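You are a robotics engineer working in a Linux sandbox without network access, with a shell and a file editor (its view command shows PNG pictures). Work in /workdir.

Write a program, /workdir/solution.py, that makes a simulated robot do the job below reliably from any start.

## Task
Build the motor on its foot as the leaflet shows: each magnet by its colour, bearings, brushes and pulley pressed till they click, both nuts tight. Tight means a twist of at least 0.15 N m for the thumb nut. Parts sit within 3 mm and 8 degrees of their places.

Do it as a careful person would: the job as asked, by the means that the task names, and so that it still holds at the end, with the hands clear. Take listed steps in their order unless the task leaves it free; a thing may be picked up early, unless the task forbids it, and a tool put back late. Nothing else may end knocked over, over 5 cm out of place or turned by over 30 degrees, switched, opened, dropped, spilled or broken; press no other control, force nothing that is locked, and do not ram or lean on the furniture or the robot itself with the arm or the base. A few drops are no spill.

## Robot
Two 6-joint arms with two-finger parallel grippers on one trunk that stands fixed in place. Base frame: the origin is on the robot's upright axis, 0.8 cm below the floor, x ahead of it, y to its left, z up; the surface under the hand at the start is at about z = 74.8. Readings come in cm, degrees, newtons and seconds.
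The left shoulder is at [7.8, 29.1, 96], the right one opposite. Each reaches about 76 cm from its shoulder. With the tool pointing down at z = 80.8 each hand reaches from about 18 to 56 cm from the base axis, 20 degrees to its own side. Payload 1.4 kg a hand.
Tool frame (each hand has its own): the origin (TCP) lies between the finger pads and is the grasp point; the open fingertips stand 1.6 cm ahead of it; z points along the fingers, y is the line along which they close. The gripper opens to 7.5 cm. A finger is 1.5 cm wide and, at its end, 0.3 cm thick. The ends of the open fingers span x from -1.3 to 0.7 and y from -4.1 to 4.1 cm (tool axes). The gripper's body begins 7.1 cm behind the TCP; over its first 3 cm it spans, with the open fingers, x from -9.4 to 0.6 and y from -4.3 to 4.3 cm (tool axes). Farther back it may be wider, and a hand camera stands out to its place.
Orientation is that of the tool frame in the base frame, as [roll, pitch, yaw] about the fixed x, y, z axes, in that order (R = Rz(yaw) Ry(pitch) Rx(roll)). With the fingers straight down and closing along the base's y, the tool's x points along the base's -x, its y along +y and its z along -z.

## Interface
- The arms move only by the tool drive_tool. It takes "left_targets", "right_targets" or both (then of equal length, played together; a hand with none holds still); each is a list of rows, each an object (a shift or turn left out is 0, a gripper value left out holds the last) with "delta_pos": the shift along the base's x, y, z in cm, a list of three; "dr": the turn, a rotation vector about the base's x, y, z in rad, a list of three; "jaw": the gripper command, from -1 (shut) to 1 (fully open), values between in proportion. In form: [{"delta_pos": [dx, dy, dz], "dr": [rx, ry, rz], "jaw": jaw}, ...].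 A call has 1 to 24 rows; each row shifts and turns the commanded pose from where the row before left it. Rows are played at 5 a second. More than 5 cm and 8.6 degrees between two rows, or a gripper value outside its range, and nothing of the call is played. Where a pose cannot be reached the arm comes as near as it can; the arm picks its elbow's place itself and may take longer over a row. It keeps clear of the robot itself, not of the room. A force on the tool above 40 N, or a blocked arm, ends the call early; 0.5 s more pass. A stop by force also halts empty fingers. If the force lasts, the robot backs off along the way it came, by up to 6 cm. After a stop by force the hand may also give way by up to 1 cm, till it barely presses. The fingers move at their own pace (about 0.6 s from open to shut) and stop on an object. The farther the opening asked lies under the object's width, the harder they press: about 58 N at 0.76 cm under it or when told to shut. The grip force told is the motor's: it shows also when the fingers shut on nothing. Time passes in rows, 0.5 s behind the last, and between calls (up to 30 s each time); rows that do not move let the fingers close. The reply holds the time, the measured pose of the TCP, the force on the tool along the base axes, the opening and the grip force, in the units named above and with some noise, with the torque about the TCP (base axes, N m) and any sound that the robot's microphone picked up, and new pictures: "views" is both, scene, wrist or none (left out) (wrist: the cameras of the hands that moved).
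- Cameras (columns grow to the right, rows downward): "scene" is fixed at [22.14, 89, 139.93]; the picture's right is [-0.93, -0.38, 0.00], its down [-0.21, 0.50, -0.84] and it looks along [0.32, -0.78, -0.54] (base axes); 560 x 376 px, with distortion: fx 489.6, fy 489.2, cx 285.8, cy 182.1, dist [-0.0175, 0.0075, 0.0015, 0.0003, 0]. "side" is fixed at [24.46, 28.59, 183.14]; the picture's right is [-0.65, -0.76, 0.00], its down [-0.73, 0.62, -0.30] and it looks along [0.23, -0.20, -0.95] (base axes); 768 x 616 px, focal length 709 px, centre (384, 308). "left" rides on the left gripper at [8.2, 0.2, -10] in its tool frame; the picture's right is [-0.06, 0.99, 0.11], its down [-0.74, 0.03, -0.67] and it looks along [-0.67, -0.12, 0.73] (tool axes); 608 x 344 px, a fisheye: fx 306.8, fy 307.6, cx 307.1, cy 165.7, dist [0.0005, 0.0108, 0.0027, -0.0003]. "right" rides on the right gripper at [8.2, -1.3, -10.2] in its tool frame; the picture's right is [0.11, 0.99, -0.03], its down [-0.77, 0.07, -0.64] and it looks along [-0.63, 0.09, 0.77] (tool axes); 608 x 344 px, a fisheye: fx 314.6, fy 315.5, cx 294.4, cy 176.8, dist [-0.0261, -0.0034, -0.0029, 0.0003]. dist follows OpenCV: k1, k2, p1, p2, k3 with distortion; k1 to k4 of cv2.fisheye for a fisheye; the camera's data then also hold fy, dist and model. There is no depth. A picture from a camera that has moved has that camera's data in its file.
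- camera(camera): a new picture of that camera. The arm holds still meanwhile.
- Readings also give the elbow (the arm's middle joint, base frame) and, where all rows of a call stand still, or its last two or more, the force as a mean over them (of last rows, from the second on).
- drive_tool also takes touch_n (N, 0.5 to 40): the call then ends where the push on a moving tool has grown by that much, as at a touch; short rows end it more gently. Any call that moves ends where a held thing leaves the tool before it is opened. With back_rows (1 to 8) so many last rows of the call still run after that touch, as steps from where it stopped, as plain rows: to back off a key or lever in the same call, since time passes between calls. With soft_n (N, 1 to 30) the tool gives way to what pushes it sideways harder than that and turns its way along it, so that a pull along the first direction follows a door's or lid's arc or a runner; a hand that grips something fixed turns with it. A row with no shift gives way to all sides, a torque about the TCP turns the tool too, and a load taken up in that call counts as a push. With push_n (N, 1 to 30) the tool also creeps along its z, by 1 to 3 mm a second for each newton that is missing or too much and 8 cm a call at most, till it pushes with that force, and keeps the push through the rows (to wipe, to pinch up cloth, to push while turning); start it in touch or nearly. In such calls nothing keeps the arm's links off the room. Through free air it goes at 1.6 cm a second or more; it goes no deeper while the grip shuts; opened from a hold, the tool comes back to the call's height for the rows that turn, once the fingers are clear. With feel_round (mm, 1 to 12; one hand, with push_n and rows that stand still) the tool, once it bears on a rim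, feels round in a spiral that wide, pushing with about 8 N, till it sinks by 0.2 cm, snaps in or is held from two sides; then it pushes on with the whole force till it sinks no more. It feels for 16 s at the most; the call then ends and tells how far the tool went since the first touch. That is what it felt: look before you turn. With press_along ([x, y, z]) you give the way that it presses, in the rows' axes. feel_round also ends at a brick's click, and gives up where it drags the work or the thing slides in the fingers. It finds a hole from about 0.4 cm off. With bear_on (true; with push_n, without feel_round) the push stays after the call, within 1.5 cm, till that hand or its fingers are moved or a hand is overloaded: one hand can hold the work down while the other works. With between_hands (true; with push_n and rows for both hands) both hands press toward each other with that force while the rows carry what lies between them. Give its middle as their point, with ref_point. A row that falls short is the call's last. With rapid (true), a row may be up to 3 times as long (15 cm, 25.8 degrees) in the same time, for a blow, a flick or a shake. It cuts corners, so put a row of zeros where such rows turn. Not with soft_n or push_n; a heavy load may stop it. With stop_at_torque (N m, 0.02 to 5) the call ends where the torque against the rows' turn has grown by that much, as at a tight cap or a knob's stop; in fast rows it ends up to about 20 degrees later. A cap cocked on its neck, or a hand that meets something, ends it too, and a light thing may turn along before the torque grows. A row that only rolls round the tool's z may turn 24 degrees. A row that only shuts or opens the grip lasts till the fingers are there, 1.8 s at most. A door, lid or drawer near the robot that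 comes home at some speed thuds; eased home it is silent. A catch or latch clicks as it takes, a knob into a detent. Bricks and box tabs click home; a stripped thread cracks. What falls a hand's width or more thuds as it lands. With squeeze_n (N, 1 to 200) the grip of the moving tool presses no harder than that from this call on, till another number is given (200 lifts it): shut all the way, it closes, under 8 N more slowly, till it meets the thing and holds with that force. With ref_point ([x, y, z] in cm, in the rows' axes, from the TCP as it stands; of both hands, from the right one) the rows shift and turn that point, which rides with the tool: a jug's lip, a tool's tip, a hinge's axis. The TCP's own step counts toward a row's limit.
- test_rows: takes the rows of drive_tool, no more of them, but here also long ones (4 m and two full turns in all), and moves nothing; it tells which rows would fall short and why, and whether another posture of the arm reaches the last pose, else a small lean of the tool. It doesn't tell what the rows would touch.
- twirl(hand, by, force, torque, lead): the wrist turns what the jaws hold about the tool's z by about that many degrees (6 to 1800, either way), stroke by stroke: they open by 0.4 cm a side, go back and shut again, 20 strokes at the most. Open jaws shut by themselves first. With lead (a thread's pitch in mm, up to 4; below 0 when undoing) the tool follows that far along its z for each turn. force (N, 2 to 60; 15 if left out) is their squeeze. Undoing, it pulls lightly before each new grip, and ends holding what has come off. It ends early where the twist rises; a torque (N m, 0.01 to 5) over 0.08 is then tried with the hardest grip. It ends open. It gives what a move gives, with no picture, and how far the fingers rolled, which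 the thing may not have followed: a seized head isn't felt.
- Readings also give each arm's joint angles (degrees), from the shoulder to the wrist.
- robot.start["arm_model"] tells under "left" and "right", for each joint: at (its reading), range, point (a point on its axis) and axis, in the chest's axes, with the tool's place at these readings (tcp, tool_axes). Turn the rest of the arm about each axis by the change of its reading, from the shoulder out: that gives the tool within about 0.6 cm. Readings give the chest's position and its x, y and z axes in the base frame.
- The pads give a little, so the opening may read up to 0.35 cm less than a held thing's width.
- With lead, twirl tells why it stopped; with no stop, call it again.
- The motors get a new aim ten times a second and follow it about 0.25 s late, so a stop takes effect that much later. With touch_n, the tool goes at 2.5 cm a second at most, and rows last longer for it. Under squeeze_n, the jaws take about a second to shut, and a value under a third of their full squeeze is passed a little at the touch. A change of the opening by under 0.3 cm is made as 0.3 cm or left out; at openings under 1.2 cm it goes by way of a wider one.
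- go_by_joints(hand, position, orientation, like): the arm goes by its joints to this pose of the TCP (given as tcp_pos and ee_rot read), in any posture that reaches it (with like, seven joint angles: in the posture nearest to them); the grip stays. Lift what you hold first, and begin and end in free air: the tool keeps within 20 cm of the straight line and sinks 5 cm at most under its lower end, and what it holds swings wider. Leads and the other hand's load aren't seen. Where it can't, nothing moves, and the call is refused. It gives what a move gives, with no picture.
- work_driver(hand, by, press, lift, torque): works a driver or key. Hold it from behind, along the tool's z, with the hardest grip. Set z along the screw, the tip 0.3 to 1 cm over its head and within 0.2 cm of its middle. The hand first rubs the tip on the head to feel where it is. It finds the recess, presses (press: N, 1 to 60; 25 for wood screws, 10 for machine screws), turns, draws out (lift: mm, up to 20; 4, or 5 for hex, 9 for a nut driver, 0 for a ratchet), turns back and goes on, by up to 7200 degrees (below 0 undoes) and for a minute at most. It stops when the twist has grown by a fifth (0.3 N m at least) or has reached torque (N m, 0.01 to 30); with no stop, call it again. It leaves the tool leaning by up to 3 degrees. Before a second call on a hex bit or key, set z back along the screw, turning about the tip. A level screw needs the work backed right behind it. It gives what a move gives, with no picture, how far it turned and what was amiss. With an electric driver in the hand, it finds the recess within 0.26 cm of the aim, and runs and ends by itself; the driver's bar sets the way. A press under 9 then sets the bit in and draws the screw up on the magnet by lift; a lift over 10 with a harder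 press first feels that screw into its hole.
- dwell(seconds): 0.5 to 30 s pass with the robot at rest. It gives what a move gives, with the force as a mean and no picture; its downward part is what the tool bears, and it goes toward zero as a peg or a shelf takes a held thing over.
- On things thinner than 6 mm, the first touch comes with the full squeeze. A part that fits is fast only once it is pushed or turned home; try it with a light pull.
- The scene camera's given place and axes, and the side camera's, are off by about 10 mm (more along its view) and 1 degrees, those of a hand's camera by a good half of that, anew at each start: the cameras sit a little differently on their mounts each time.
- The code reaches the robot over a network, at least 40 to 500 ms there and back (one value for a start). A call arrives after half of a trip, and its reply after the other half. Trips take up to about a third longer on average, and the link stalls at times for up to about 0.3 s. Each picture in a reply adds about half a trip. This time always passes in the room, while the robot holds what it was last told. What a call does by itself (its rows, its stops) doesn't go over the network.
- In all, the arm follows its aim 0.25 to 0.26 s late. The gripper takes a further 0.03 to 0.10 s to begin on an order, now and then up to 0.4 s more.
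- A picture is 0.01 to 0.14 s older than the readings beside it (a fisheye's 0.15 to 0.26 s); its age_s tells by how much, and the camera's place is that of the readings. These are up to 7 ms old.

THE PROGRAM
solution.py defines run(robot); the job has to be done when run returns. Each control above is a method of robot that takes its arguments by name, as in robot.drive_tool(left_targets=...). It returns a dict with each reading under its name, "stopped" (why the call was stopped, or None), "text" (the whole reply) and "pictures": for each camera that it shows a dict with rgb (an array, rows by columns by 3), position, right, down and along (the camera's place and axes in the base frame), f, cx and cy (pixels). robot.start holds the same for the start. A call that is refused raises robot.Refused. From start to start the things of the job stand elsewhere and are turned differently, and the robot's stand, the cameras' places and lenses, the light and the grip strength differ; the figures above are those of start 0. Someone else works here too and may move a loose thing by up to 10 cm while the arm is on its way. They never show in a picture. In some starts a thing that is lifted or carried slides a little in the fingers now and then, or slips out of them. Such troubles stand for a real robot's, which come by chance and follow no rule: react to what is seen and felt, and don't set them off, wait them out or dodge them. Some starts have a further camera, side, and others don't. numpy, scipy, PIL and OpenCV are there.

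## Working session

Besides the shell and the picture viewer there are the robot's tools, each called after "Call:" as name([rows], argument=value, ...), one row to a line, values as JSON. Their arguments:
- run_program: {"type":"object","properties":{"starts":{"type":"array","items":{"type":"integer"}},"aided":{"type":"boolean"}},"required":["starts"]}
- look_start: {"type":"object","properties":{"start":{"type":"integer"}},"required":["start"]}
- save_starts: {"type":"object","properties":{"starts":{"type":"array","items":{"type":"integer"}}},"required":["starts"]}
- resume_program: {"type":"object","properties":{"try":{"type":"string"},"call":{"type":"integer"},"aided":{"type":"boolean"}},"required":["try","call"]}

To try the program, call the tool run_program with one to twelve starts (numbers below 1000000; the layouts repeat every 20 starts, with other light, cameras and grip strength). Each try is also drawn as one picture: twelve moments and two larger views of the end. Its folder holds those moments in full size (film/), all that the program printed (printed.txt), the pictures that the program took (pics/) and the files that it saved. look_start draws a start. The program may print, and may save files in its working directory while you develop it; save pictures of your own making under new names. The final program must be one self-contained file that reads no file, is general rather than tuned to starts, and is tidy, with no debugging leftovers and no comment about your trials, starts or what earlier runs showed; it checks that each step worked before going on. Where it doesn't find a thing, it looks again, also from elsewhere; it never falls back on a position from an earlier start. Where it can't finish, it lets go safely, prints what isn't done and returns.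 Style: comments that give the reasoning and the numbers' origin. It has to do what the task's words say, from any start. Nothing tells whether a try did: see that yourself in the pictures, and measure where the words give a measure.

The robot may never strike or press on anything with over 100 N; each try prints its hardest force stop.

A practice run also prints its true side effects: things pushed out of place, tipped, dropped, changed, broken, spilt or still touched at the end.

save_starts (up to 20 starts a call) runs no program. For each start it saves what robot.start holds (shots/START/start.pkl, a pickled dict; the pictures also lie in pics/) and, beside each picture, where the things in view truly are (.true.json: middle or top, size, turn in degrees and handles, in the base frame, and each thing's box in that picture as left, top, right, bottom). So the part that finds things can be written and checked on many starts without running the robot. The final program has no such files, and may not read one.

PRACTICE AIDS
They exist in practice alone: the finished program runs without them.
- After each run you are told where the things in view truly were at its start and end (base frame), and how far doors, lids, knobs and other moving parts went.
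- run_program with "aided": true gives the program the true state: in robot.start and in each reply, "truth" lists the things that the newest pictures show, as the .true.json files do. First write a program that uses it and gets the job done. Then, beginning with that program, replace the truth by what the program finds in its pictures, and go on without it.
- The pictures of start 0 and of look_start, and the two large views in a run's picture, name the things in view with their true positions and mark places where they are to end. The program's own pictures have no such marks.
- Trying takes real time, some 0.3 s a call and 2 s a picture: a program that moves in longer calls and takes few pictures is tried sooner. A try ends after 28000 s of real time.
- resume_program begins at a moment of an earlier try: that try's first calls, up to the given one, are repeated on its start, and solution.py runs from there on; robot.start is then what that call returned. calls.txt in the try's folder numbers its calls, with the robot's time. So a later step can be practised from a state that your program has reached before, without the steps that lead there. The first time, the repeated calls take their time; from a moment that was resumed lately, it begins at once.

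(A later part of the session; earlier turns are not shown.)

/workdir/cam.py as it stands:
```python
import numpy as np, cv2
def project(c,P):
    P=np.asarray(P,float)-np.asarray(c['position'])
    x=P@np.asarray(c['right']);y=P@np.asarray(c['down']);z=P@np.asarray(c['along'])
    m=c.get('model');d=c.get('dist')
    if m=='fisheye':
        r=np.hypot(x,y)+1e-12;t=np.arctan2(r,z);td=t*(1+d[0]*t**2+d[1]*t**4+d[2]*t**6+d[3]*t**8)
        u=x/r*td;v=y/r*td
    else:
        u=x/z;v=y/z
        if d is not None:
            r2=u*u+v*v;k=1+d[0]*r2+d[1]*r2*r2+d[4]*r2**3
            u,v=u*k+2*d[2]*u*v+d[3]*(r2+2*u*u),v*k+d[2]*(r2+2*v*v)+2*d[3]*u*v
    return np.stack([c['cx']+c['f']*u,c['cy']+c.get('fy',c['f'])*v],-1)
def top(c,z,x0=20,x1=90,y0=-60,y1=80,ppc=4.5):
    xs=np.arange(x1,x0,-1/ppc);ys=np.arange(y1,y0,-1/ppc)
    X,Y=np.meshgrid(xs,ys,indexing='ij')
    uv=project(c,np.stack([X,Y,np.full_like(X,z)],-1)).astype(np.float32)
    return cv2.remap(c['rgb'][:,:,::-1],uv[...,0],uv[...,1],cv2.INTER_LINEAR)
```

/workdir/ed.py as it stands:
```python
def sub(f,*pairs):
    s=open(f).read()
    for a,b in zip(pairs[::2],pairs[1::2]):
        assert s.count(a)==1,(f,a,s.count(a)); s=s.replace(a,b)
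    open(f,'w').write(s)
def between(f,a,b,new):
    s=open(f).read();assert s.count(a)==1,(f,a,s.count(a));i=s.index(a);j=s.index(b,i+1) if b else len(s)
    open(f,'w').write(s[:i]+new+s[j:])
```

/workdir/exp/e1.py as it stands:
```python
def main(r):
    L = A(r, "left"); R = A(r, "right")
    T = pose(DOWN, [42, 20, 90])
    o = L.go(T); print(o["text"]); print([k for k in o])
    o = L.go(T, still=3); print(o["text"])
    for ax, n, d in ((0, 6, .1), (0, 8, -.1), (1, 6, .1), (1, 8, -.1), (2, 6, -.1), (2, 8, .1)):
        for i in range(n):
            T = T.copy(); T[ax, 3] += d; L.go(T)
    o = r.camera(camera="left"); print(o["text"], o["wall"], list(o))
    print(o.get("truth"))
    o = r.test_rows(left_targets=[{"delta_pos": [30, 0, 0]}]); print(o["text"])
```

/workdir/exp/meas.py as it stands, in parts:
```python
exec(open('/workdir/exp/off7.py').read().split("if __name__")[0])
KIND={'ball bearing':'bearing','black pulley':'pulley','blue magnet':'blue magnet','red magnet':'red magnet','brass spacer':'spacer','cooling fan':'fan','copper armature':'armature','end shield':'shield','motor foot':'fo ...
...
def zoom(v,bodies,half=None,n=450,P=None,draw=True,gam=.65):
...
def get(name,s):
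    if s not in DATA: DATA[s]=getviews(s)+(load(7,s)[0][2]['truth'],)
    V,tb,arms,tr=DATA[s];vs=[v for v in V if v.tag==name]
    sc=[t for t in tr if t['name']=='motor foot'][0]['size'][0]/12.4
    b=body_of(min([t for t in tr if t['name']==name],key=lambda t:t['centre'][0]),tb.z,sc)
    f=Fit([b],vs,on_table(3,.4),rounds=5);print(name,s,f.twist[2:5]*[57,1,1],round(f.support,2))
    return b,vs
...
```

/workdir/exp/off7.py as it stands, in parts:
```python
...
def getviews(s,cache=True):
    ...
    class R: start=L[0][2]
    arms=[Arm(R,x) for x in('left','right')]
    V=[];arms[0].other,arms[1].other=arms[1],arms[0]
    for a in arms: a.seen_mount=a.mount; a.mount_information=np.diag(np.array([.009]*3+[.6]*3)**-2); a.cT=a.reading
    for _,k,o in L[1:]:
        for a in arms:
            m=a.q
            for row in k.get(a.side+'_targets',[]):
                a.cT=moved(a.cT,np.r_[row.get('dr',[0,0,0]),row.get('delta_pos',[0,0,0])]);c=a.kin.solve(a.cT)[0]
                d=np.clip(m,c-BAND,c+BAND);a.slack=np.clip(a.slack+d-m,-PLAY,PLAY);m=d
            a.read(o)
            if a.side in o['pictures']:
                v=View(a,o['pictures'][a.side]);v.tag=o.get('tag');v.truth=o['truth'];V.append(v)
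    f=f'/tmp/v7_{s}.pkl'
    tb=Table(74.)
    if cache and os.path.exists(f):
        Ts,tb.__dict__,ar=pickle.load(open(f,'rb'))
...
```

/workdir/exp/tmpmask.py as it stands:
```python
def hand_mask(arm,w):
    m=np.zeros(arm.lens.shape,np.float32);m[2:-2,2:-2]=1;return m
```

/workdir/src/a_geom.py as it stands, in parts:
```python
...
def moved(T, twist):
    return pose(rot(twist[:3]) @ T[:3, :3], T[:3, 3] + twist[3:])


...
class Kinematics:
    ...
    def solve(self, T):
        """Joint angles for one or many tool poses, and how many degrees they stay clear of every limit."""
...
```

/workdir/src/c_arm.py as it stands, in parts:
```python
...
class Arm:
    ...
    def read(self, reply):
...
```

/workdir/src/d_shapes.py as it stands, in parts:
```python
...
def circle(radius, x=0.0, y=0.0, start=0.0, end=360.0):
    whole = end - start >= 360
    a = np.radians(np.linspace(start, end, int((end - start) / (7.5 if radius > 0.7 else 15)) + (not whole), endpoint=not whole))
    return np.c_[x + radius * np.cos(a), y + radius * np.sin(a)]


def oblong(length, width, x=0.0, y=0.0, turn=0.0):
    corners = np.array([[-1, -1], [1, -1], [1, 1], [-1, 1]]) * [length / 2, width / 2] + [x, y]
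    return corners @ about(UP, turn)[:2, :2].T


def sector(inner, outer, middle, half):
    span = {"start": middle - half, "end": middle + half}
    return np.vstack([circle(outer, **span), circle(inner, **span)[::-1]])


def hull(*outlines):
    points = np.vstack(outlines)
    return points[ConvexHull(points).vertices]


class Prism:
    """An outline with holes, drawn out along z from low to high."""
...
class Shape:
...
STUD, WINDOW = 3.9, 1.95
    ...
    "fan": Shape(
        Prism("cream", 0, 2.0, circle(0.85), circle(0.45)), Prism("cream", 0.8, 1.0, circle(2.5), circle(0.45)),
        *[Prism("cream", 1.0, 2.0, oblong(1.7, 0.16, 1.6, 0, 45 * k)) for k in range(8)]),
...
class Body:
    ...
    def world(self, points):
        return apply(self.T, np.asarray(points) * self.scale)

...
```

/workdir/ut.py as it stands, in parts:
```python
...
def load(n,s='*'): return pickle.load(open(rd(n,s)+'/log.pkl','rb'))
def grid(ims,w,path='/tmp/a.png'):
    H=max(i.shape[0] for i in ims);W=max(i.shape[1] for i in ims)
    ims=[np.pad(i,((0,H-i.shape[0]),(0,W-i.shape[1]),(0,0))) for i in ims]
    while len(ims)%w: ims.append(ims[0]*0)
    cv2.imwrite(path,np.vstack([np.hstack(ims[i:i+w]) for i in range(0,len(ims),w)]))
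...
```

View /tmp/a.png

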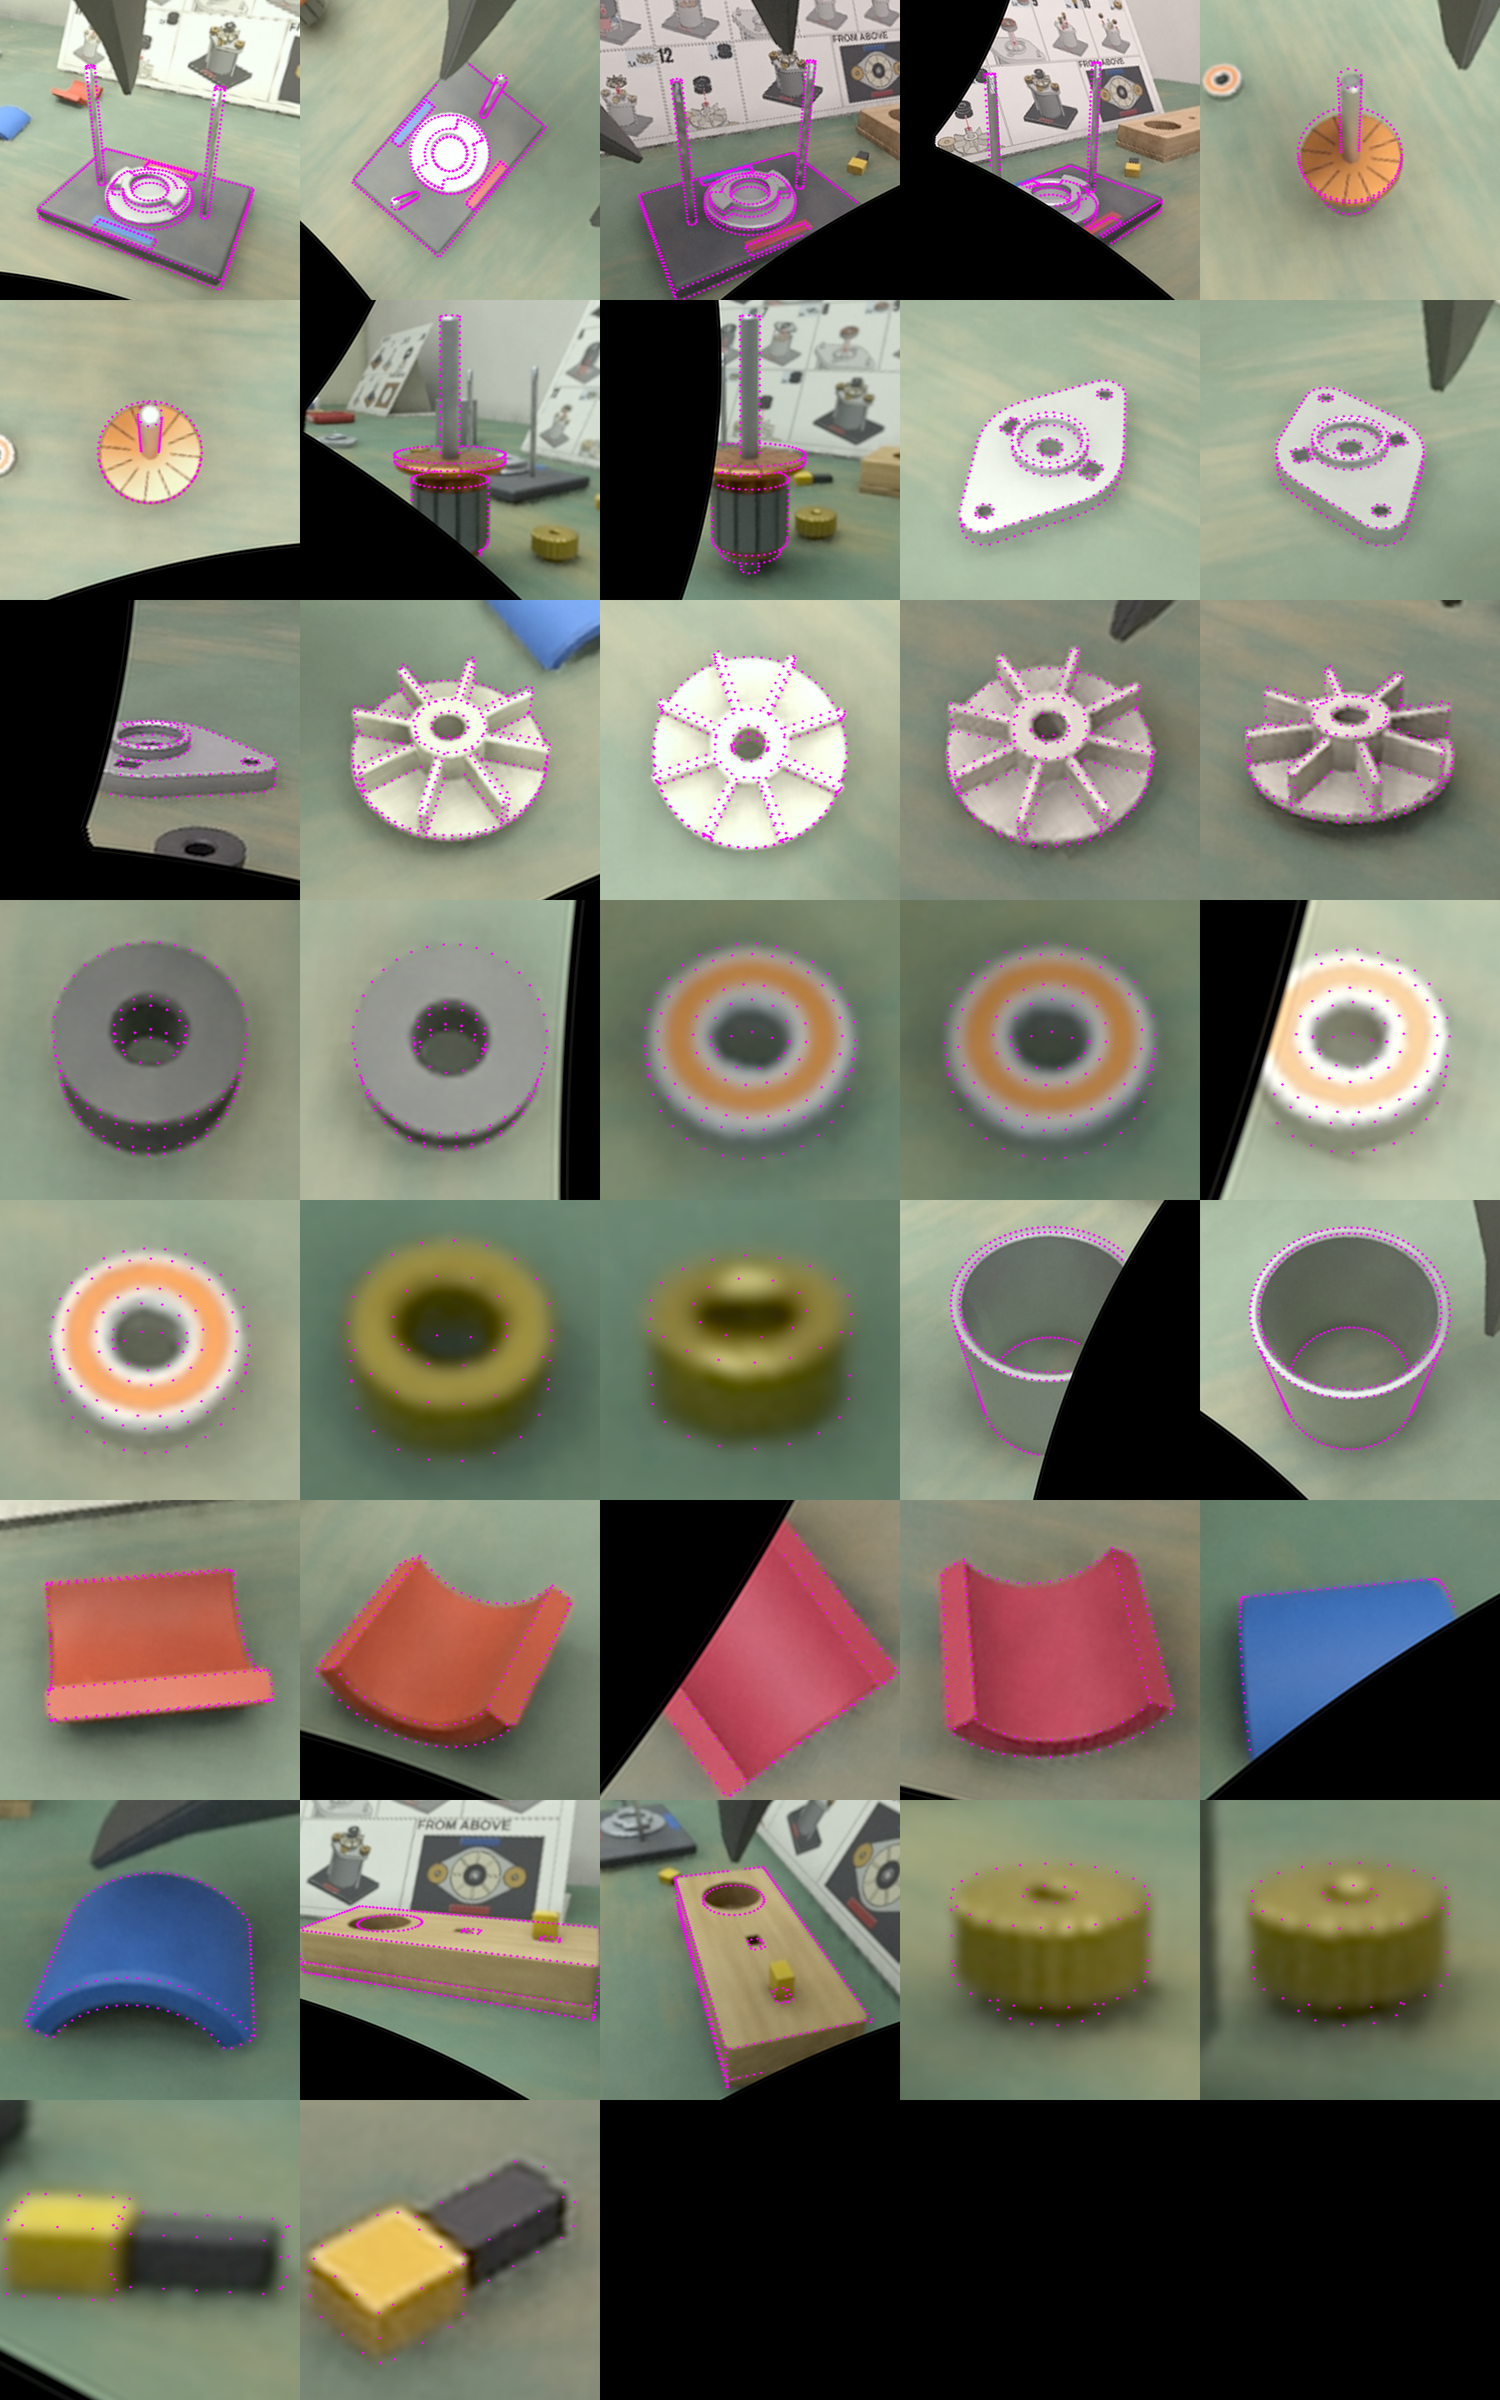

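```bash
cd /workdir && export OMP_NUM_THREADS=1 && python - <<'E'
from ed import *
between('src/d_shapes.py','STUD, WINDOW','class Body','''STUD, WINDOW = 3.9, 1.95
SHAPES = {
    "foot": Shape(
        Prism("dark", 0, 0.9, oblong(12.36, 8.36)),
        Prism("red", 0.9, 0.92, oblong(4.0, 0.9, 0, -3.55)), Prism("blue", 0.9, 0.92, oblong(4.0, 0.9, 0, 3.55)),
        Prism("light", 0.9, 1.2, circle(2.9)), Prism("light", 1.2, 1.75, circle(1.65), circle(1.25)),
        Prism("light", 1.2, 1.75, sector(1.6, 2.6, 0, 24)), Prism("light", 1.2, 1.75, sector(1.6, 2.6, 180, 24)),
        Prism("steel", 0.9, 9.45, circle(0.24, STUD)), Prism("steel", 0.9, 9.45, circle(0.24, -STUD))),
    "bearing": Shape(Prism("steel", 0, 0.8, circle(1.19), circle(0.44)), Prism("orange", -0.01, 0.81, circle(1.0), circle(0.64))),
    "red magnet": Shape(Prism("red", 0, 4.4, sector(1.97, 2.55, 90, 58))),
    "blue magnet": Shape(Prism("blue", 0, 4.4, sector(1.97, 2.55, 90, 58))),
    "armature": Shape(
        Prism("steel", 0, 10.88, circle(0.39)), Prism("copper", 0.9, 4.7, circle(1.4)), Prism("steel", 1.4, 4.2, circle(1.66)),
        Prism("copper", 4.7, 5.1, circle(2.33))),
    "spacer": Shape(Prism("brass", 0, 0.8, circle(0.79), circle(0.43))),
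    "can": Shape(Prism("steel", 0, 6.2, circle(2.89), circle(2.65))),
    "shield": Shape(
        Prism("light", 0, 0.9, hull(circle(2.9), circle(0.9, STUD), circle(0.9, -STUD)), circle(0.48), circle(0.29, STUD),
              circle(0.29, -STUD), oblong(0.84, 0.65, 0, WINDOW), oblong(0.84, 0.65, 0, -WINDOW)),
        Prism("light", 0.9, 1.3, circle(1.45), circle(1.23))),
    "brush": Shape(Prism("dark", 0, 1.72, oblong(0.8, 0.56)), Prism("yellow", 1.72, 2.95, oblong(1.18, 0.8))),
    "nut": Shape(Prism("brass", 0, 0.4, circle(0.6), circle(0.28)), Prism("brass", 0.4, 1.3, circle(1.08), circle(0.28))),
    "fan": Shape(
        Prism("cream", 0, 2.0, circle(0.92), circle(0.42)), Prism("cream", 0.75, 0.95, circle(2.5), circle(0.6)),
        *[Prism("cream", 0.95, 1.85, oblong(1.7, 0.16, 1.62, 0, 45 * k)) for k in range(8)]),
    "pulley": Shape(
        Prism("dark", 0, 0.2, circle(1.2), circle(0.6)), Prism("dark", 0, 1.4, circle(0.85), circle(0.43)),
        Prism("dark", 1.2, 1.4, circle(1.2), circle(0.6))),
    "block": Shape(
        Prism("wood", 0, 0.6, oblong(14.0, 5.0)),
        Prism("wood", 0, 2.4, oblong(15.0, 6.0), circle(1.75, -4.3), oblong(0.9, 0.7, 0.8), oblong(0.9, 0.7, 5.0))),
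}


''')
E
python exp/dims.py foot:17:7 arma:17:7 shield:17:7 fan:17:7  block:7:17 | grep -v '\['; cat > /tmp/t4.py <<'E'
exec(open('/workdir/exp/meas.py').read().rsplit("if __name__",1)[0])
ims=[]
for s,ks in ((17,(1,2)),(7,(0,1,2))):
    b,vs=get('motor foot',s)
    for k in ks: ims+=[zoom(vs[k],[b],4,400,b.world([0,0,1.3]),d,1) for d in (0,1)]
b,vs=get('copper armature',7)
ims+=[zoom(vs[3],[b],4,400,b.world([0,0,3]),d,.5) for d in (0,1)]
grid(ims,4)
E
python /tmp/t4.py
```

```text
  z: 0.0->0.15, 0.9->0.96, 1.2->1.34, 1.8->1.83, 9.4->9.27
   0.0hx-0.02, 0.0hy-0.02, 1.0hx+0.06, 1.0hy-0.02, 1.0y+0.04, 2.0hx+0.03, 2.0hy+0.06, 2.0y+0.07, 3.0r-0.02, 4.0r+0.00, 4.1r+0.09, 5.0end+0.00, 5.0r+0.22, 6.0end-0.01, 6.0r+0.22, 7.0r-0.01, 7.0x+0.02, 8.0r-0.01, 8.0x+0.00
  z: 0.0->0.05, 0.9->1.15, 1.4->1.56, 4.2->4.04, 4.7->5.01, 5.1->5.04, 10.9->10.83
   0.0r-0.01, 1.0r+0.01, 2.0r+0.01, 3.0r-0.00
  z: 0.0->0.08, 0.9->0.86, 1.3->1.21
   0.0r-0.01, 0.1r-0.01, 0.2r-0.02, 0.2x+0.00, 0.3r-0.02, 0.3x+0.01, 0.4hx-0.01, 0.4hy-0.00, 0.4y+0.02, 0.5hx+0.00, 0.5hy-0.00, 0.5y-0.01, 1.0r-0.08, 1.1r+0.10
  z: 0.0->0.03, 0.8->0.95, 1.0->0.99, 1.8->1.76, 2.0->1.96
   0.0r+0.02, 0.1r-0.01, 1.0r+0.02, 2.0hx-0.05, 2.0hy+0.02, 2.0x+0.13, 3.0hx+0.02, 3.0hy+0.02, 3.0x-0.00, 4.0hx+0.02, 4.0hy+0.04, 4.0y+0.01, 5.0hx+0.03, 5.0hy+0.02, 5.0y-0.00, 6.0hx-0.11, 6.0hy+0.02, 6.0x-0.17, 7.0hx+0.02, 7.0hy+0.03, 7.0x-0.00, 8.0hx+0.02, 8.0hy+0.01, 8.0y-0.04, 9.0hx+0.02, 9.0hy+0.01, 9.0y-0.01
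motor foot 17 [ 0.006  0.18  -0.282] 0.28
motor foot 7 [-0.16   0.411  0.099] 0.29
copper armature 7 [0.114 0.236 0.121] 0.39Traceback (most recent call last):
  File "/workdir/exp/dims.py", line 43, in <module>
    b,vs=get(n,int(s));vs=[v for v in DATA[int(s)][0] if np.linalg.norm(v.T[:3,3]-b.middle())<24+b.shape.radius*1.5 and v.shows(v.project(b.middle()))]
         ~~~^^^^^^^^^^
  File "<string>", line 21, in get
ValueError: min() iterable argument is empty
```

View /tmp/a.png

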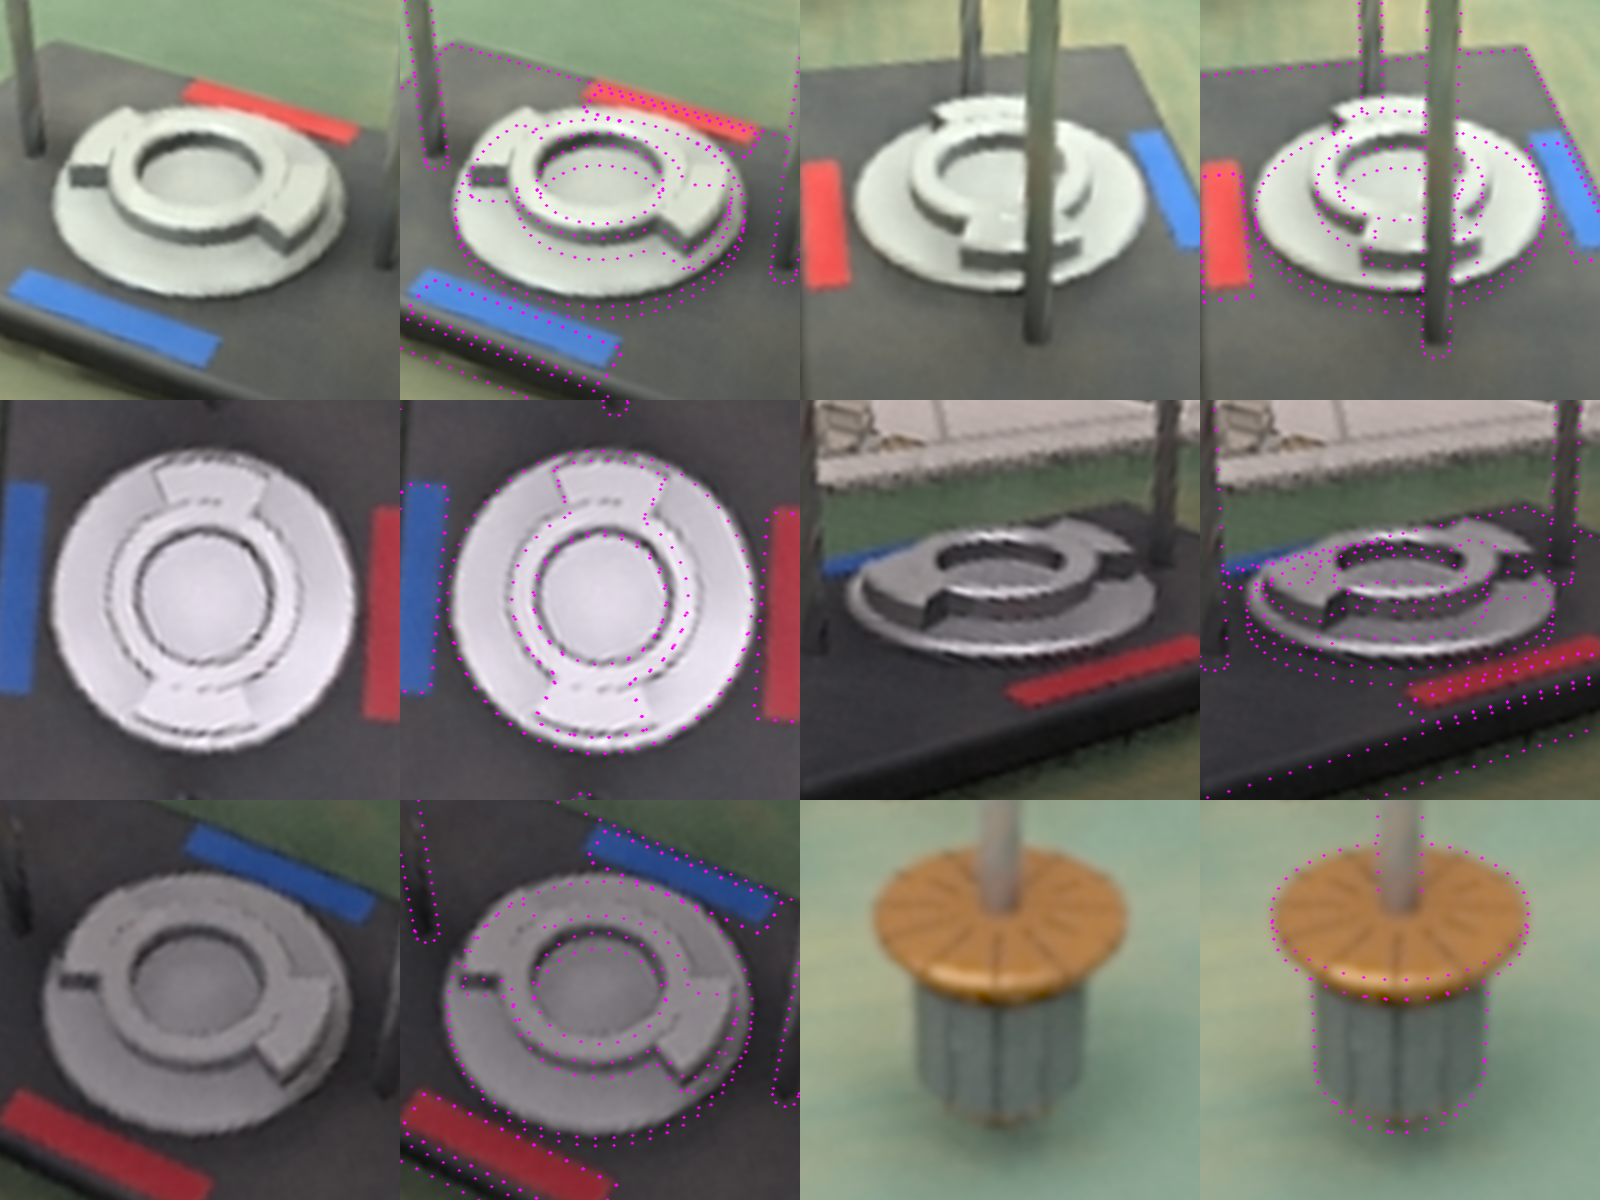

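```bash
cd /workdir && export OMP_NUM_THREADS=1 && python - <<'E'
from ed import *
between('src/d_shapes.py','    "foot": Shape(','    "bearing"','''    "foot": Shape(
        Prism("dark", 0, 1.2, oblong(12.36, 8.36)),
        Prism("red", 1.2, 1.22, oblong(4.0, 0.9, 0, -3.55)), Prism("blue", 1.2, 1.22, oblong(4.0, 0.9, 0, 3.55)),
        Prism("light", 1.2, 1.5, circle(2.9)), Prism("light", 1.5, 2.0, circle(1.8), circle(1.23)),
        Prism("light", 1.5, 2.0, sector(1.7, 2.6, 0, 25)), Prism("light", 1.5, 2.0, sector(1.7, 2.6, 180, 25)),
        Prism("steel", 1.2, 9.48, circle(0.24, STUD)), Prism("steel", 1.2, 9.48, circle(0.24, -STUD))),
''')
sub('src/d_shapes.py','Prism("copper", 0.9, 4.7, circle(1.4)), Prism("steel", 1.4, 4.2','Prism("copper", 1.1, 4.7, circle(1.4)), Prism("steel", 1.5, 4.1','4.7, 5.1,','4.7, 5.08,',
 '"light", 0, 0.9, hull','"light", 0, 0.85, hull','"light", 0.9, 1.3, circle(1.45)','"light", 0.85, 1.28, circle(1.43)','"cream", 0.75, 0.95','"cream", 0.8, 1.0','"cream", 0.95, 1.85, oblong(1.7, 0.16, 1.62','"cream", 1.0, 1.8, oblong(1.7, 0.19, 1.64')
E
python exp/dims.py foot:17:7 block:7 ; python /tmp/t4.py
```

```text
motor foot 17 [ 0.017  0.177 -0.277] 0.37
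motor foot 7 [0.286 0.342 0.119] 0.4
  z: 0.0->0.16, 1.2->1.00, 1.5->1.38, 2.0->1.95, 9.5->9.37
   0.0hx-0.03, 0.0hy-0.02, 1.0hx+0.05, 1.0hy-0.04, 1.0y+0.04, 2.0hx+0.04, 2.0hy-0.03, 2.0y-0.01, 3.0r-0.02, 4.0r-0.06, 4.1r+0.04, 5.0end+0.00, 5.0r-0.03, 6.0end-0.00, 6.0r-0.02, 7.0r-0.01, 7.0x+0.01, 8.0r-0.01, 8.0x-0.01
parts block 7 [-0.339  0.206  0.066] 0.57
  z: 0.0->0.02, 2.4->2.37
   1.0hx-0.03, 1.0hy-0.01, 1.1r-0.00, 1.1x+0.11, 1.2hx+0.01, 1.2hy+0.00, 1.3hx+0.19, 1.3hy+0.08, 1.3x-0.01
motor foot 17 [ 0.017  0.177 -0.277] 0.37
motor foot 7 [0.286 0.342 0.119] 0.4
copper armature 7 [-0.293  0.231  0.124] 0.41
```

View /tmp/a.png

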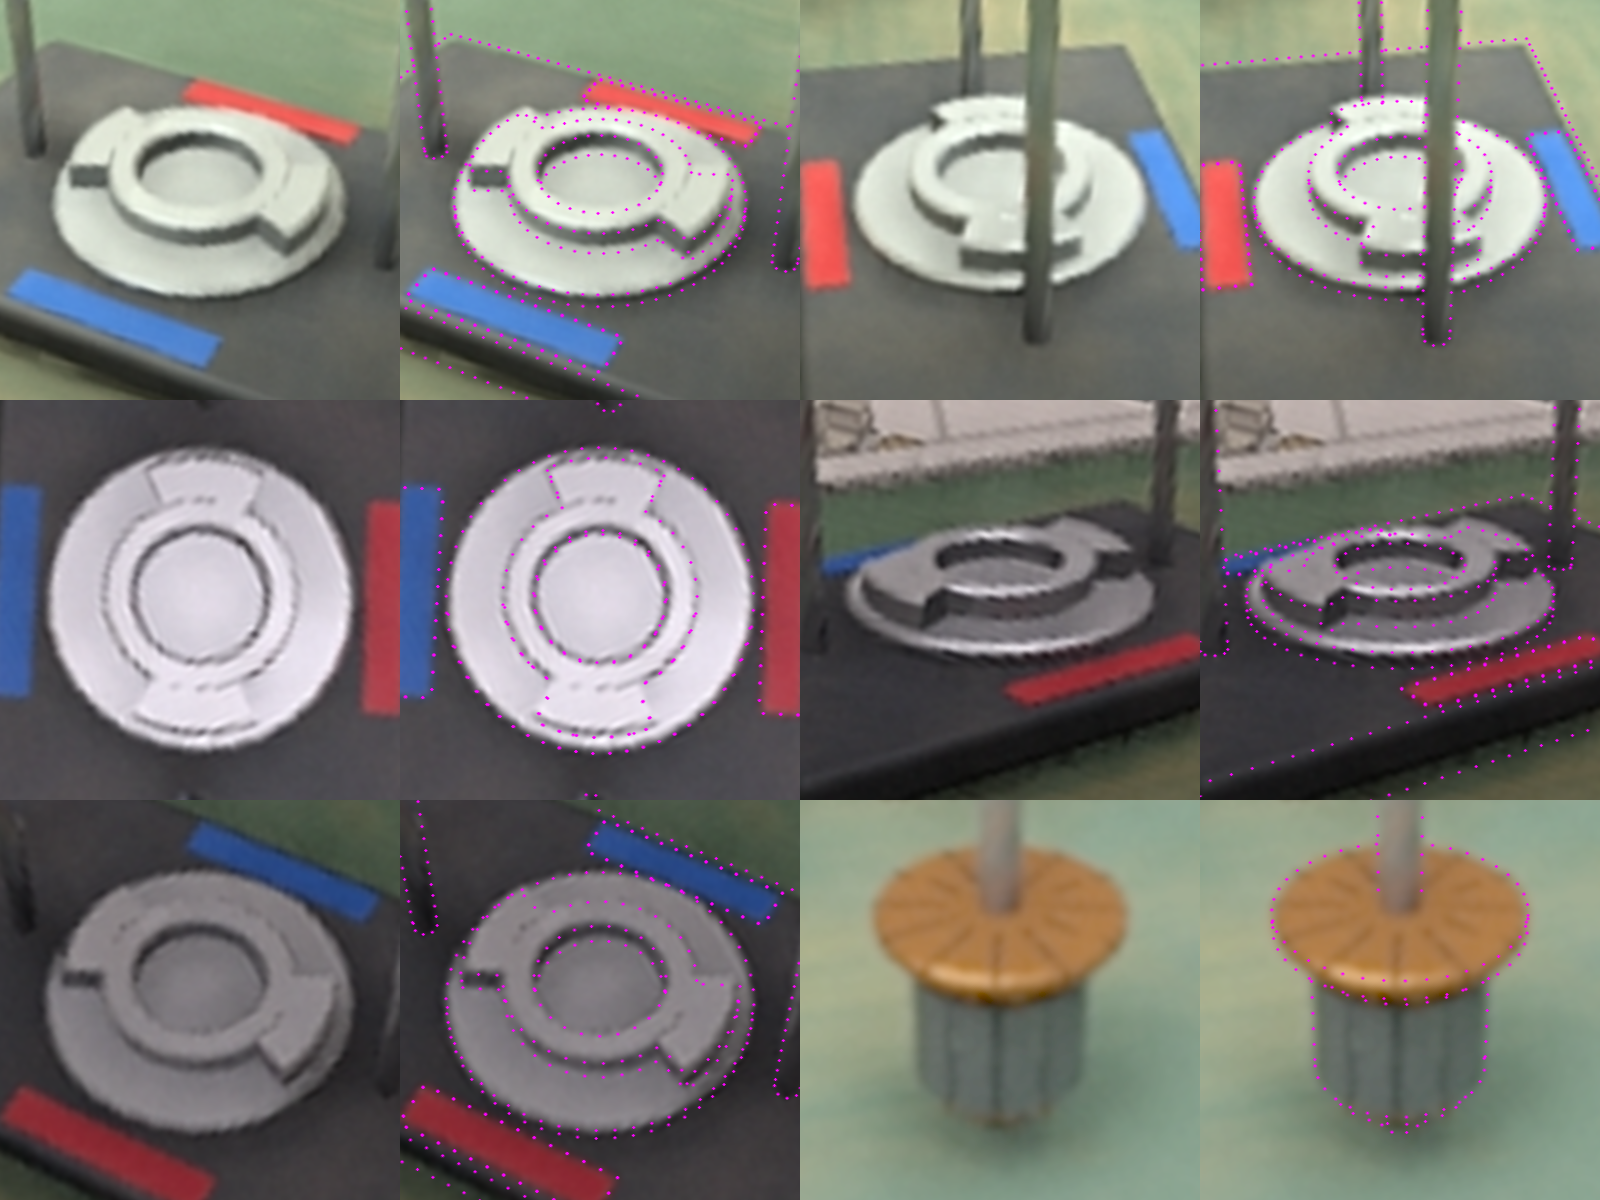

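```bash
cd /workdir && export OMP_NUM_THREADS=1 && python - <<'E'
from ed import *
between('src/d_shapes.py','    "foot": Shape(','    "bearing"','''    "foot": Shape(
        Prism("dark", 0, 1.0, oblong(12.34, 8.34)),
        Prism("red", 1.0, 1.02, oblong(4.08, 0.86, 0, -3.53)), Prism("blue", 1.0, 1.02, oblong(4.08, 0.86, 0, 3.53)),
        Prism("light", 1.0, 1.4, circle(2.89)), Prism("light", 1.4, 1.97, circle(1.76), circle(1.24)),
        Prism("light", 1.4, 1.97, sector(1.7, 2.58, 0, 25)), Prism("light", 1.4, 1.97, sector(1.7, 2.58, 180, 25)),
        Prism("steel", 1.0, 9.45, circle(0.24, STUD)), Prism("steel", 1.0, 9.45, circle(0.24, -STUD))),
''')
sub('src/d_shapes.py','circle(1.75, -4.3)','circle(1.75, -4.2)')
E
cat > /tmp/t5.py <<'E'
exec(open('/workdir/exp/off7.py').read().split("if __name")[0])
import matplotlib;matplotlib.use('Agg');import matplotlib.pyplot as plt
fig,ax=plt.subplots(6,4,figsize=(18,12))
for c,(n,s) in enumerate(((7,17),(7,7),(6,3),(6,17))):
    L=load(n,s)
    class R: start=L[0][2]
    a=Arm(R,'left');T=a.reading;D=[]
    for _,k,o in L[1:]:
        if 'left_targets' not in k: continue
        m=a.q
        for row in k['left_targets']: T=moved(T,np.r_[row.get('dr',[0,0,0]),row.get('delta_pos',[0,0,0])])
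        a.read(o);q,mg=a.kin.solve(T);D.append((q-a.q,a.q-m))
        extra=[l for l in o['text'].split('\n') if not l.startswith(('left','right','clock','chest'))]
        if o['stopped'] or 'short' in o['text']: print(n,s,len(D),o['stopped'],round(mg,1),extra[:2])
    D=np.array(D)
    for j in range(6):
        ax[j,c].scatter(range(len(D)),D[:,0,j],c=np.where(D[:,1,j]>1,'r',np.where(D[:,1,j]<-1,'b','y')),s=8);ax[j,c].set_ylim(-2.5,2.5);ax[j,c].grid()
plt.tight_layout();plt.savefig('/tmp/a.png',dpi=85)
print(L[5][2]['text'],L[5][2].keys())
E
python /tmp/t5.py | cut -c1-400
```

```text
Traceback (most recent call last):
  File "/tmp/t5.py", line 2, in <module>
    import matplotlib;matplotlib.use('Agg');import matplotlib.pyplot as plt
    ^^^^^^^^^^^^^^^^^
ModuleNotFoundError: No module named 'matplotlib'
```

View /tmp/a.png

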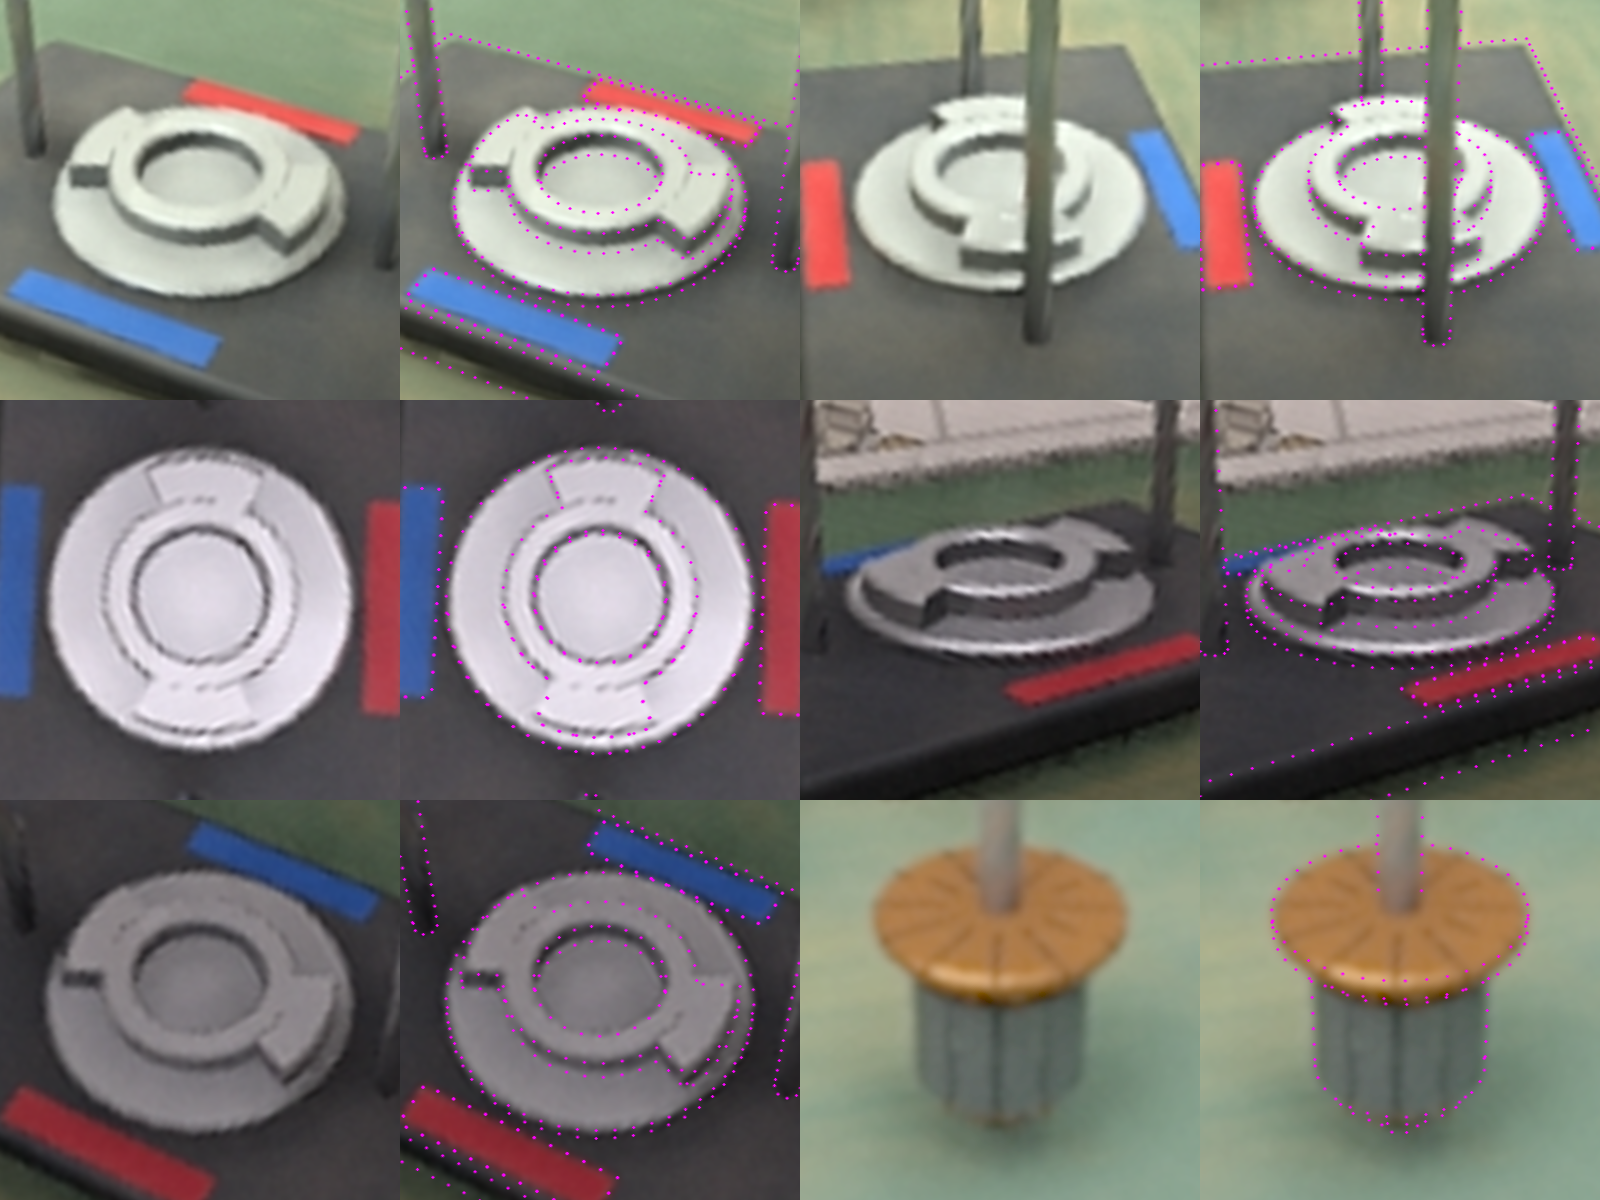

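```bash
cd /workdir && export OMP_NUM_THREADS=1 && cat >> ut.py <<'E'
def plot(series,yl=None,xl=None,size=(400,170),title='',line=False):
    """series: list of (x,y,colour or colours)"""
    W,H=size;im=np.full((H,W,3),255,np.uint8)
    X=np.concatenate([np.ravel(s[0]) for s in series]);Y=np.concatenate([np.ravel(s[1]) for s in series])
    xl=xl or (X.min(),X.max()+1e-9);yl=yl or (Y.min(),Y.max()+1e-9)
    f=lambda x,y:(int(3+(x-xl[0])/(xl[1]-xl[0])*(W-6)),int(np.clip(H-3-(y-yl[0])/(yl[1]-yl[0])*(H-6),-5,H+5)))
    st=10**np.floor(np.log10((yl[1]-yl[0])/1.5))
    for y in np.arange(np.ceil(yl[0]/st),yl[1]/st+1e-6)*st: cv2.line(im,f(xl[0],y),f(xl[1],y),(120,)*3 if abs(y)<1e-9 else (220,)*3)
    C=dict(r=(0,0,255),b=(255,0,0),y=(0,190,190),g=(0,150,0),k=(0,0,0),m=(200,0,200))
    for x,y,c in series:
        for i in range(len(x)):
            k=C[c if isinstance(c,str) else c[i]];cv2.circle(im,f(x[i],y[i]),2,k,-1)
            if line and i: cv2.line(im,f(x[i-1],y[i-1]),f(x[i],y[i]),k)
    cv2.rectangle(im,(0,0),(W-1,H-1),(0,0,0));cv2.putText(im,f'{title} x{xl[0]:.3g}..{xl[1]:.3g} y{yl[0]:.3g}..{yl[1]:.3g}',(4,12),0,.4,(0,0,0),1,cv2.LINE_AA);return im
E
python - <<'E'
s=open('/tmp/t5.py').read()
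s=s.replace("import matplotlib;matplotlib.use('Agg');import matplotlib.pyplot as plt\nfig,ax=plt.subplots(6,4,figsize=(18,12))","ims=[0]*24")
s=s.replace("ax[j,c].scatter(range(len(D)),D[:,0,j],c=np.where(D[:,1,j]>1,'r',np.where(D[:,1,j]<-1,'b','y')),s=8);ax[j,c].set_ylim(-2.5,2.5);ax[j,c].grid()","ims[j*4+c]=plot([(range(len(D)),D[:,0,j],np.where(D[:,1,j]>1,'r',np.where(D[:,1,j]<-1,'b','y')))],(-2.2,2.2))")
s=s.replace("plt.tight_layout();plt.savefig('/tmp/a.png',dpi=85)","grid(ims,4)")
open('/tmp/t5.py','w').write(s)
E
python /tmp/t5.py | cut -c1-400
```

```text
7 17 32 None 6.6 []
7 17 101 None 0.8 []
7 17 106 None 4.2 []
7 17 116 None 5.6 []
7 17 117 None 7.2 []
7 17 122 None 10.1 []
7 17 123 None 11.1 []
7 17 128 None 17.1 []
7 17 129 None 17.3 []
7 17 146 None 12.9 []
7 17 147 None 3.1 []
7 17 153 None 14.8 []
7 17 159 None 23.4 []
7 17 209 None 4.2 []
7 7 29 None 12.6 []
7 7 31 None 12.6 []
7 7 32 None 6.2 []
7 7 33 None 12.6 []
7 7 34 None 6.2 []
7 7 56 None 14.7 []
7 7 62 None 24.4 []
7 7 63 None 18.3 []
7 7 96 None 10.3 []
7 7 97 None 5.1 []
7 7 103 None 29.4 []
7 7 108 None 20.1 []
7 7 135 None 23.7 []
7 7 139 None 50.8 []
7 7 150 None 24.4 []
7 7 151 None 12.5 []
7 7 153 None 12.5 []
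7 7 154 None 12.5 []
7 7 158 None 51.5 []
7 7 167 None 1.3 []
7 7 168 None 0.8 []
7 7 173 None 32.6 []
7 7 174 None 43.2 []
7 7 178 None 22.8 []
7 7 179 None 12.0 []
clock: 15.4
left_tcp_pos: [29.65, 17.25, 92.72]
left_ee_rot: [165.7, 8.9, 121.1]
left_contact_force: [-3.8, 5.2, -1.8]
left_mean force: [-3.9, 4.98, -2.59]
left_wrist_torque: [0.03, 0.09, -0.06]
left_grip_width: 7.5
left_grip_force: 0.0
left_joint angles: [38.0, -3.3, 0.0, 120.4, 49.5, 100.2, -21.1]
left_elbow: [6.41, 29.7, 122.39]
right_tcp_pos: [27.93, -42.4, 98.26]
right_ee_rot: [179.8, -1.1, -179.9]
right_contact_force: [1.3, -2.0, -1.4]
right_mean force: [0.73, -2.37, -2.38]
right_wrist_torque: [-0.05, -0.04, 0.1]
right_grip_width: 7.5
right_grip_force: 0.1
right_joint angles: [-25.0, 5.0, 0.0, 98.9, 77.1, 90.3, -25.2]
right_elbow: [9.91, -31.8, 122.29]
left joints allow a turn about the tool's z of: [100.0, -150.0]
chest position: [-0.0, 0.01, 96.0]
chest axes: [[1.0, 0.0, 0.0], [0.0, 1.0, 0.0], [0.0, 0.0, 1.0]] dict_keys(['stopped', 'text', 'clock', 'left_tcp_pos', 'left_ee_rot', 'left_contact_force', 'left_mean force', 'left_wrist_torque', 'left_grip_width', 'left_grip_force', 'left_joint angles', 'left_elbow', 'right_tcp_pos', 'right_ee_rot', 'right_contact_force', 'right_mean force', 'right_wrist_torque', 'right_grip_width', 'right_grip_f
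```

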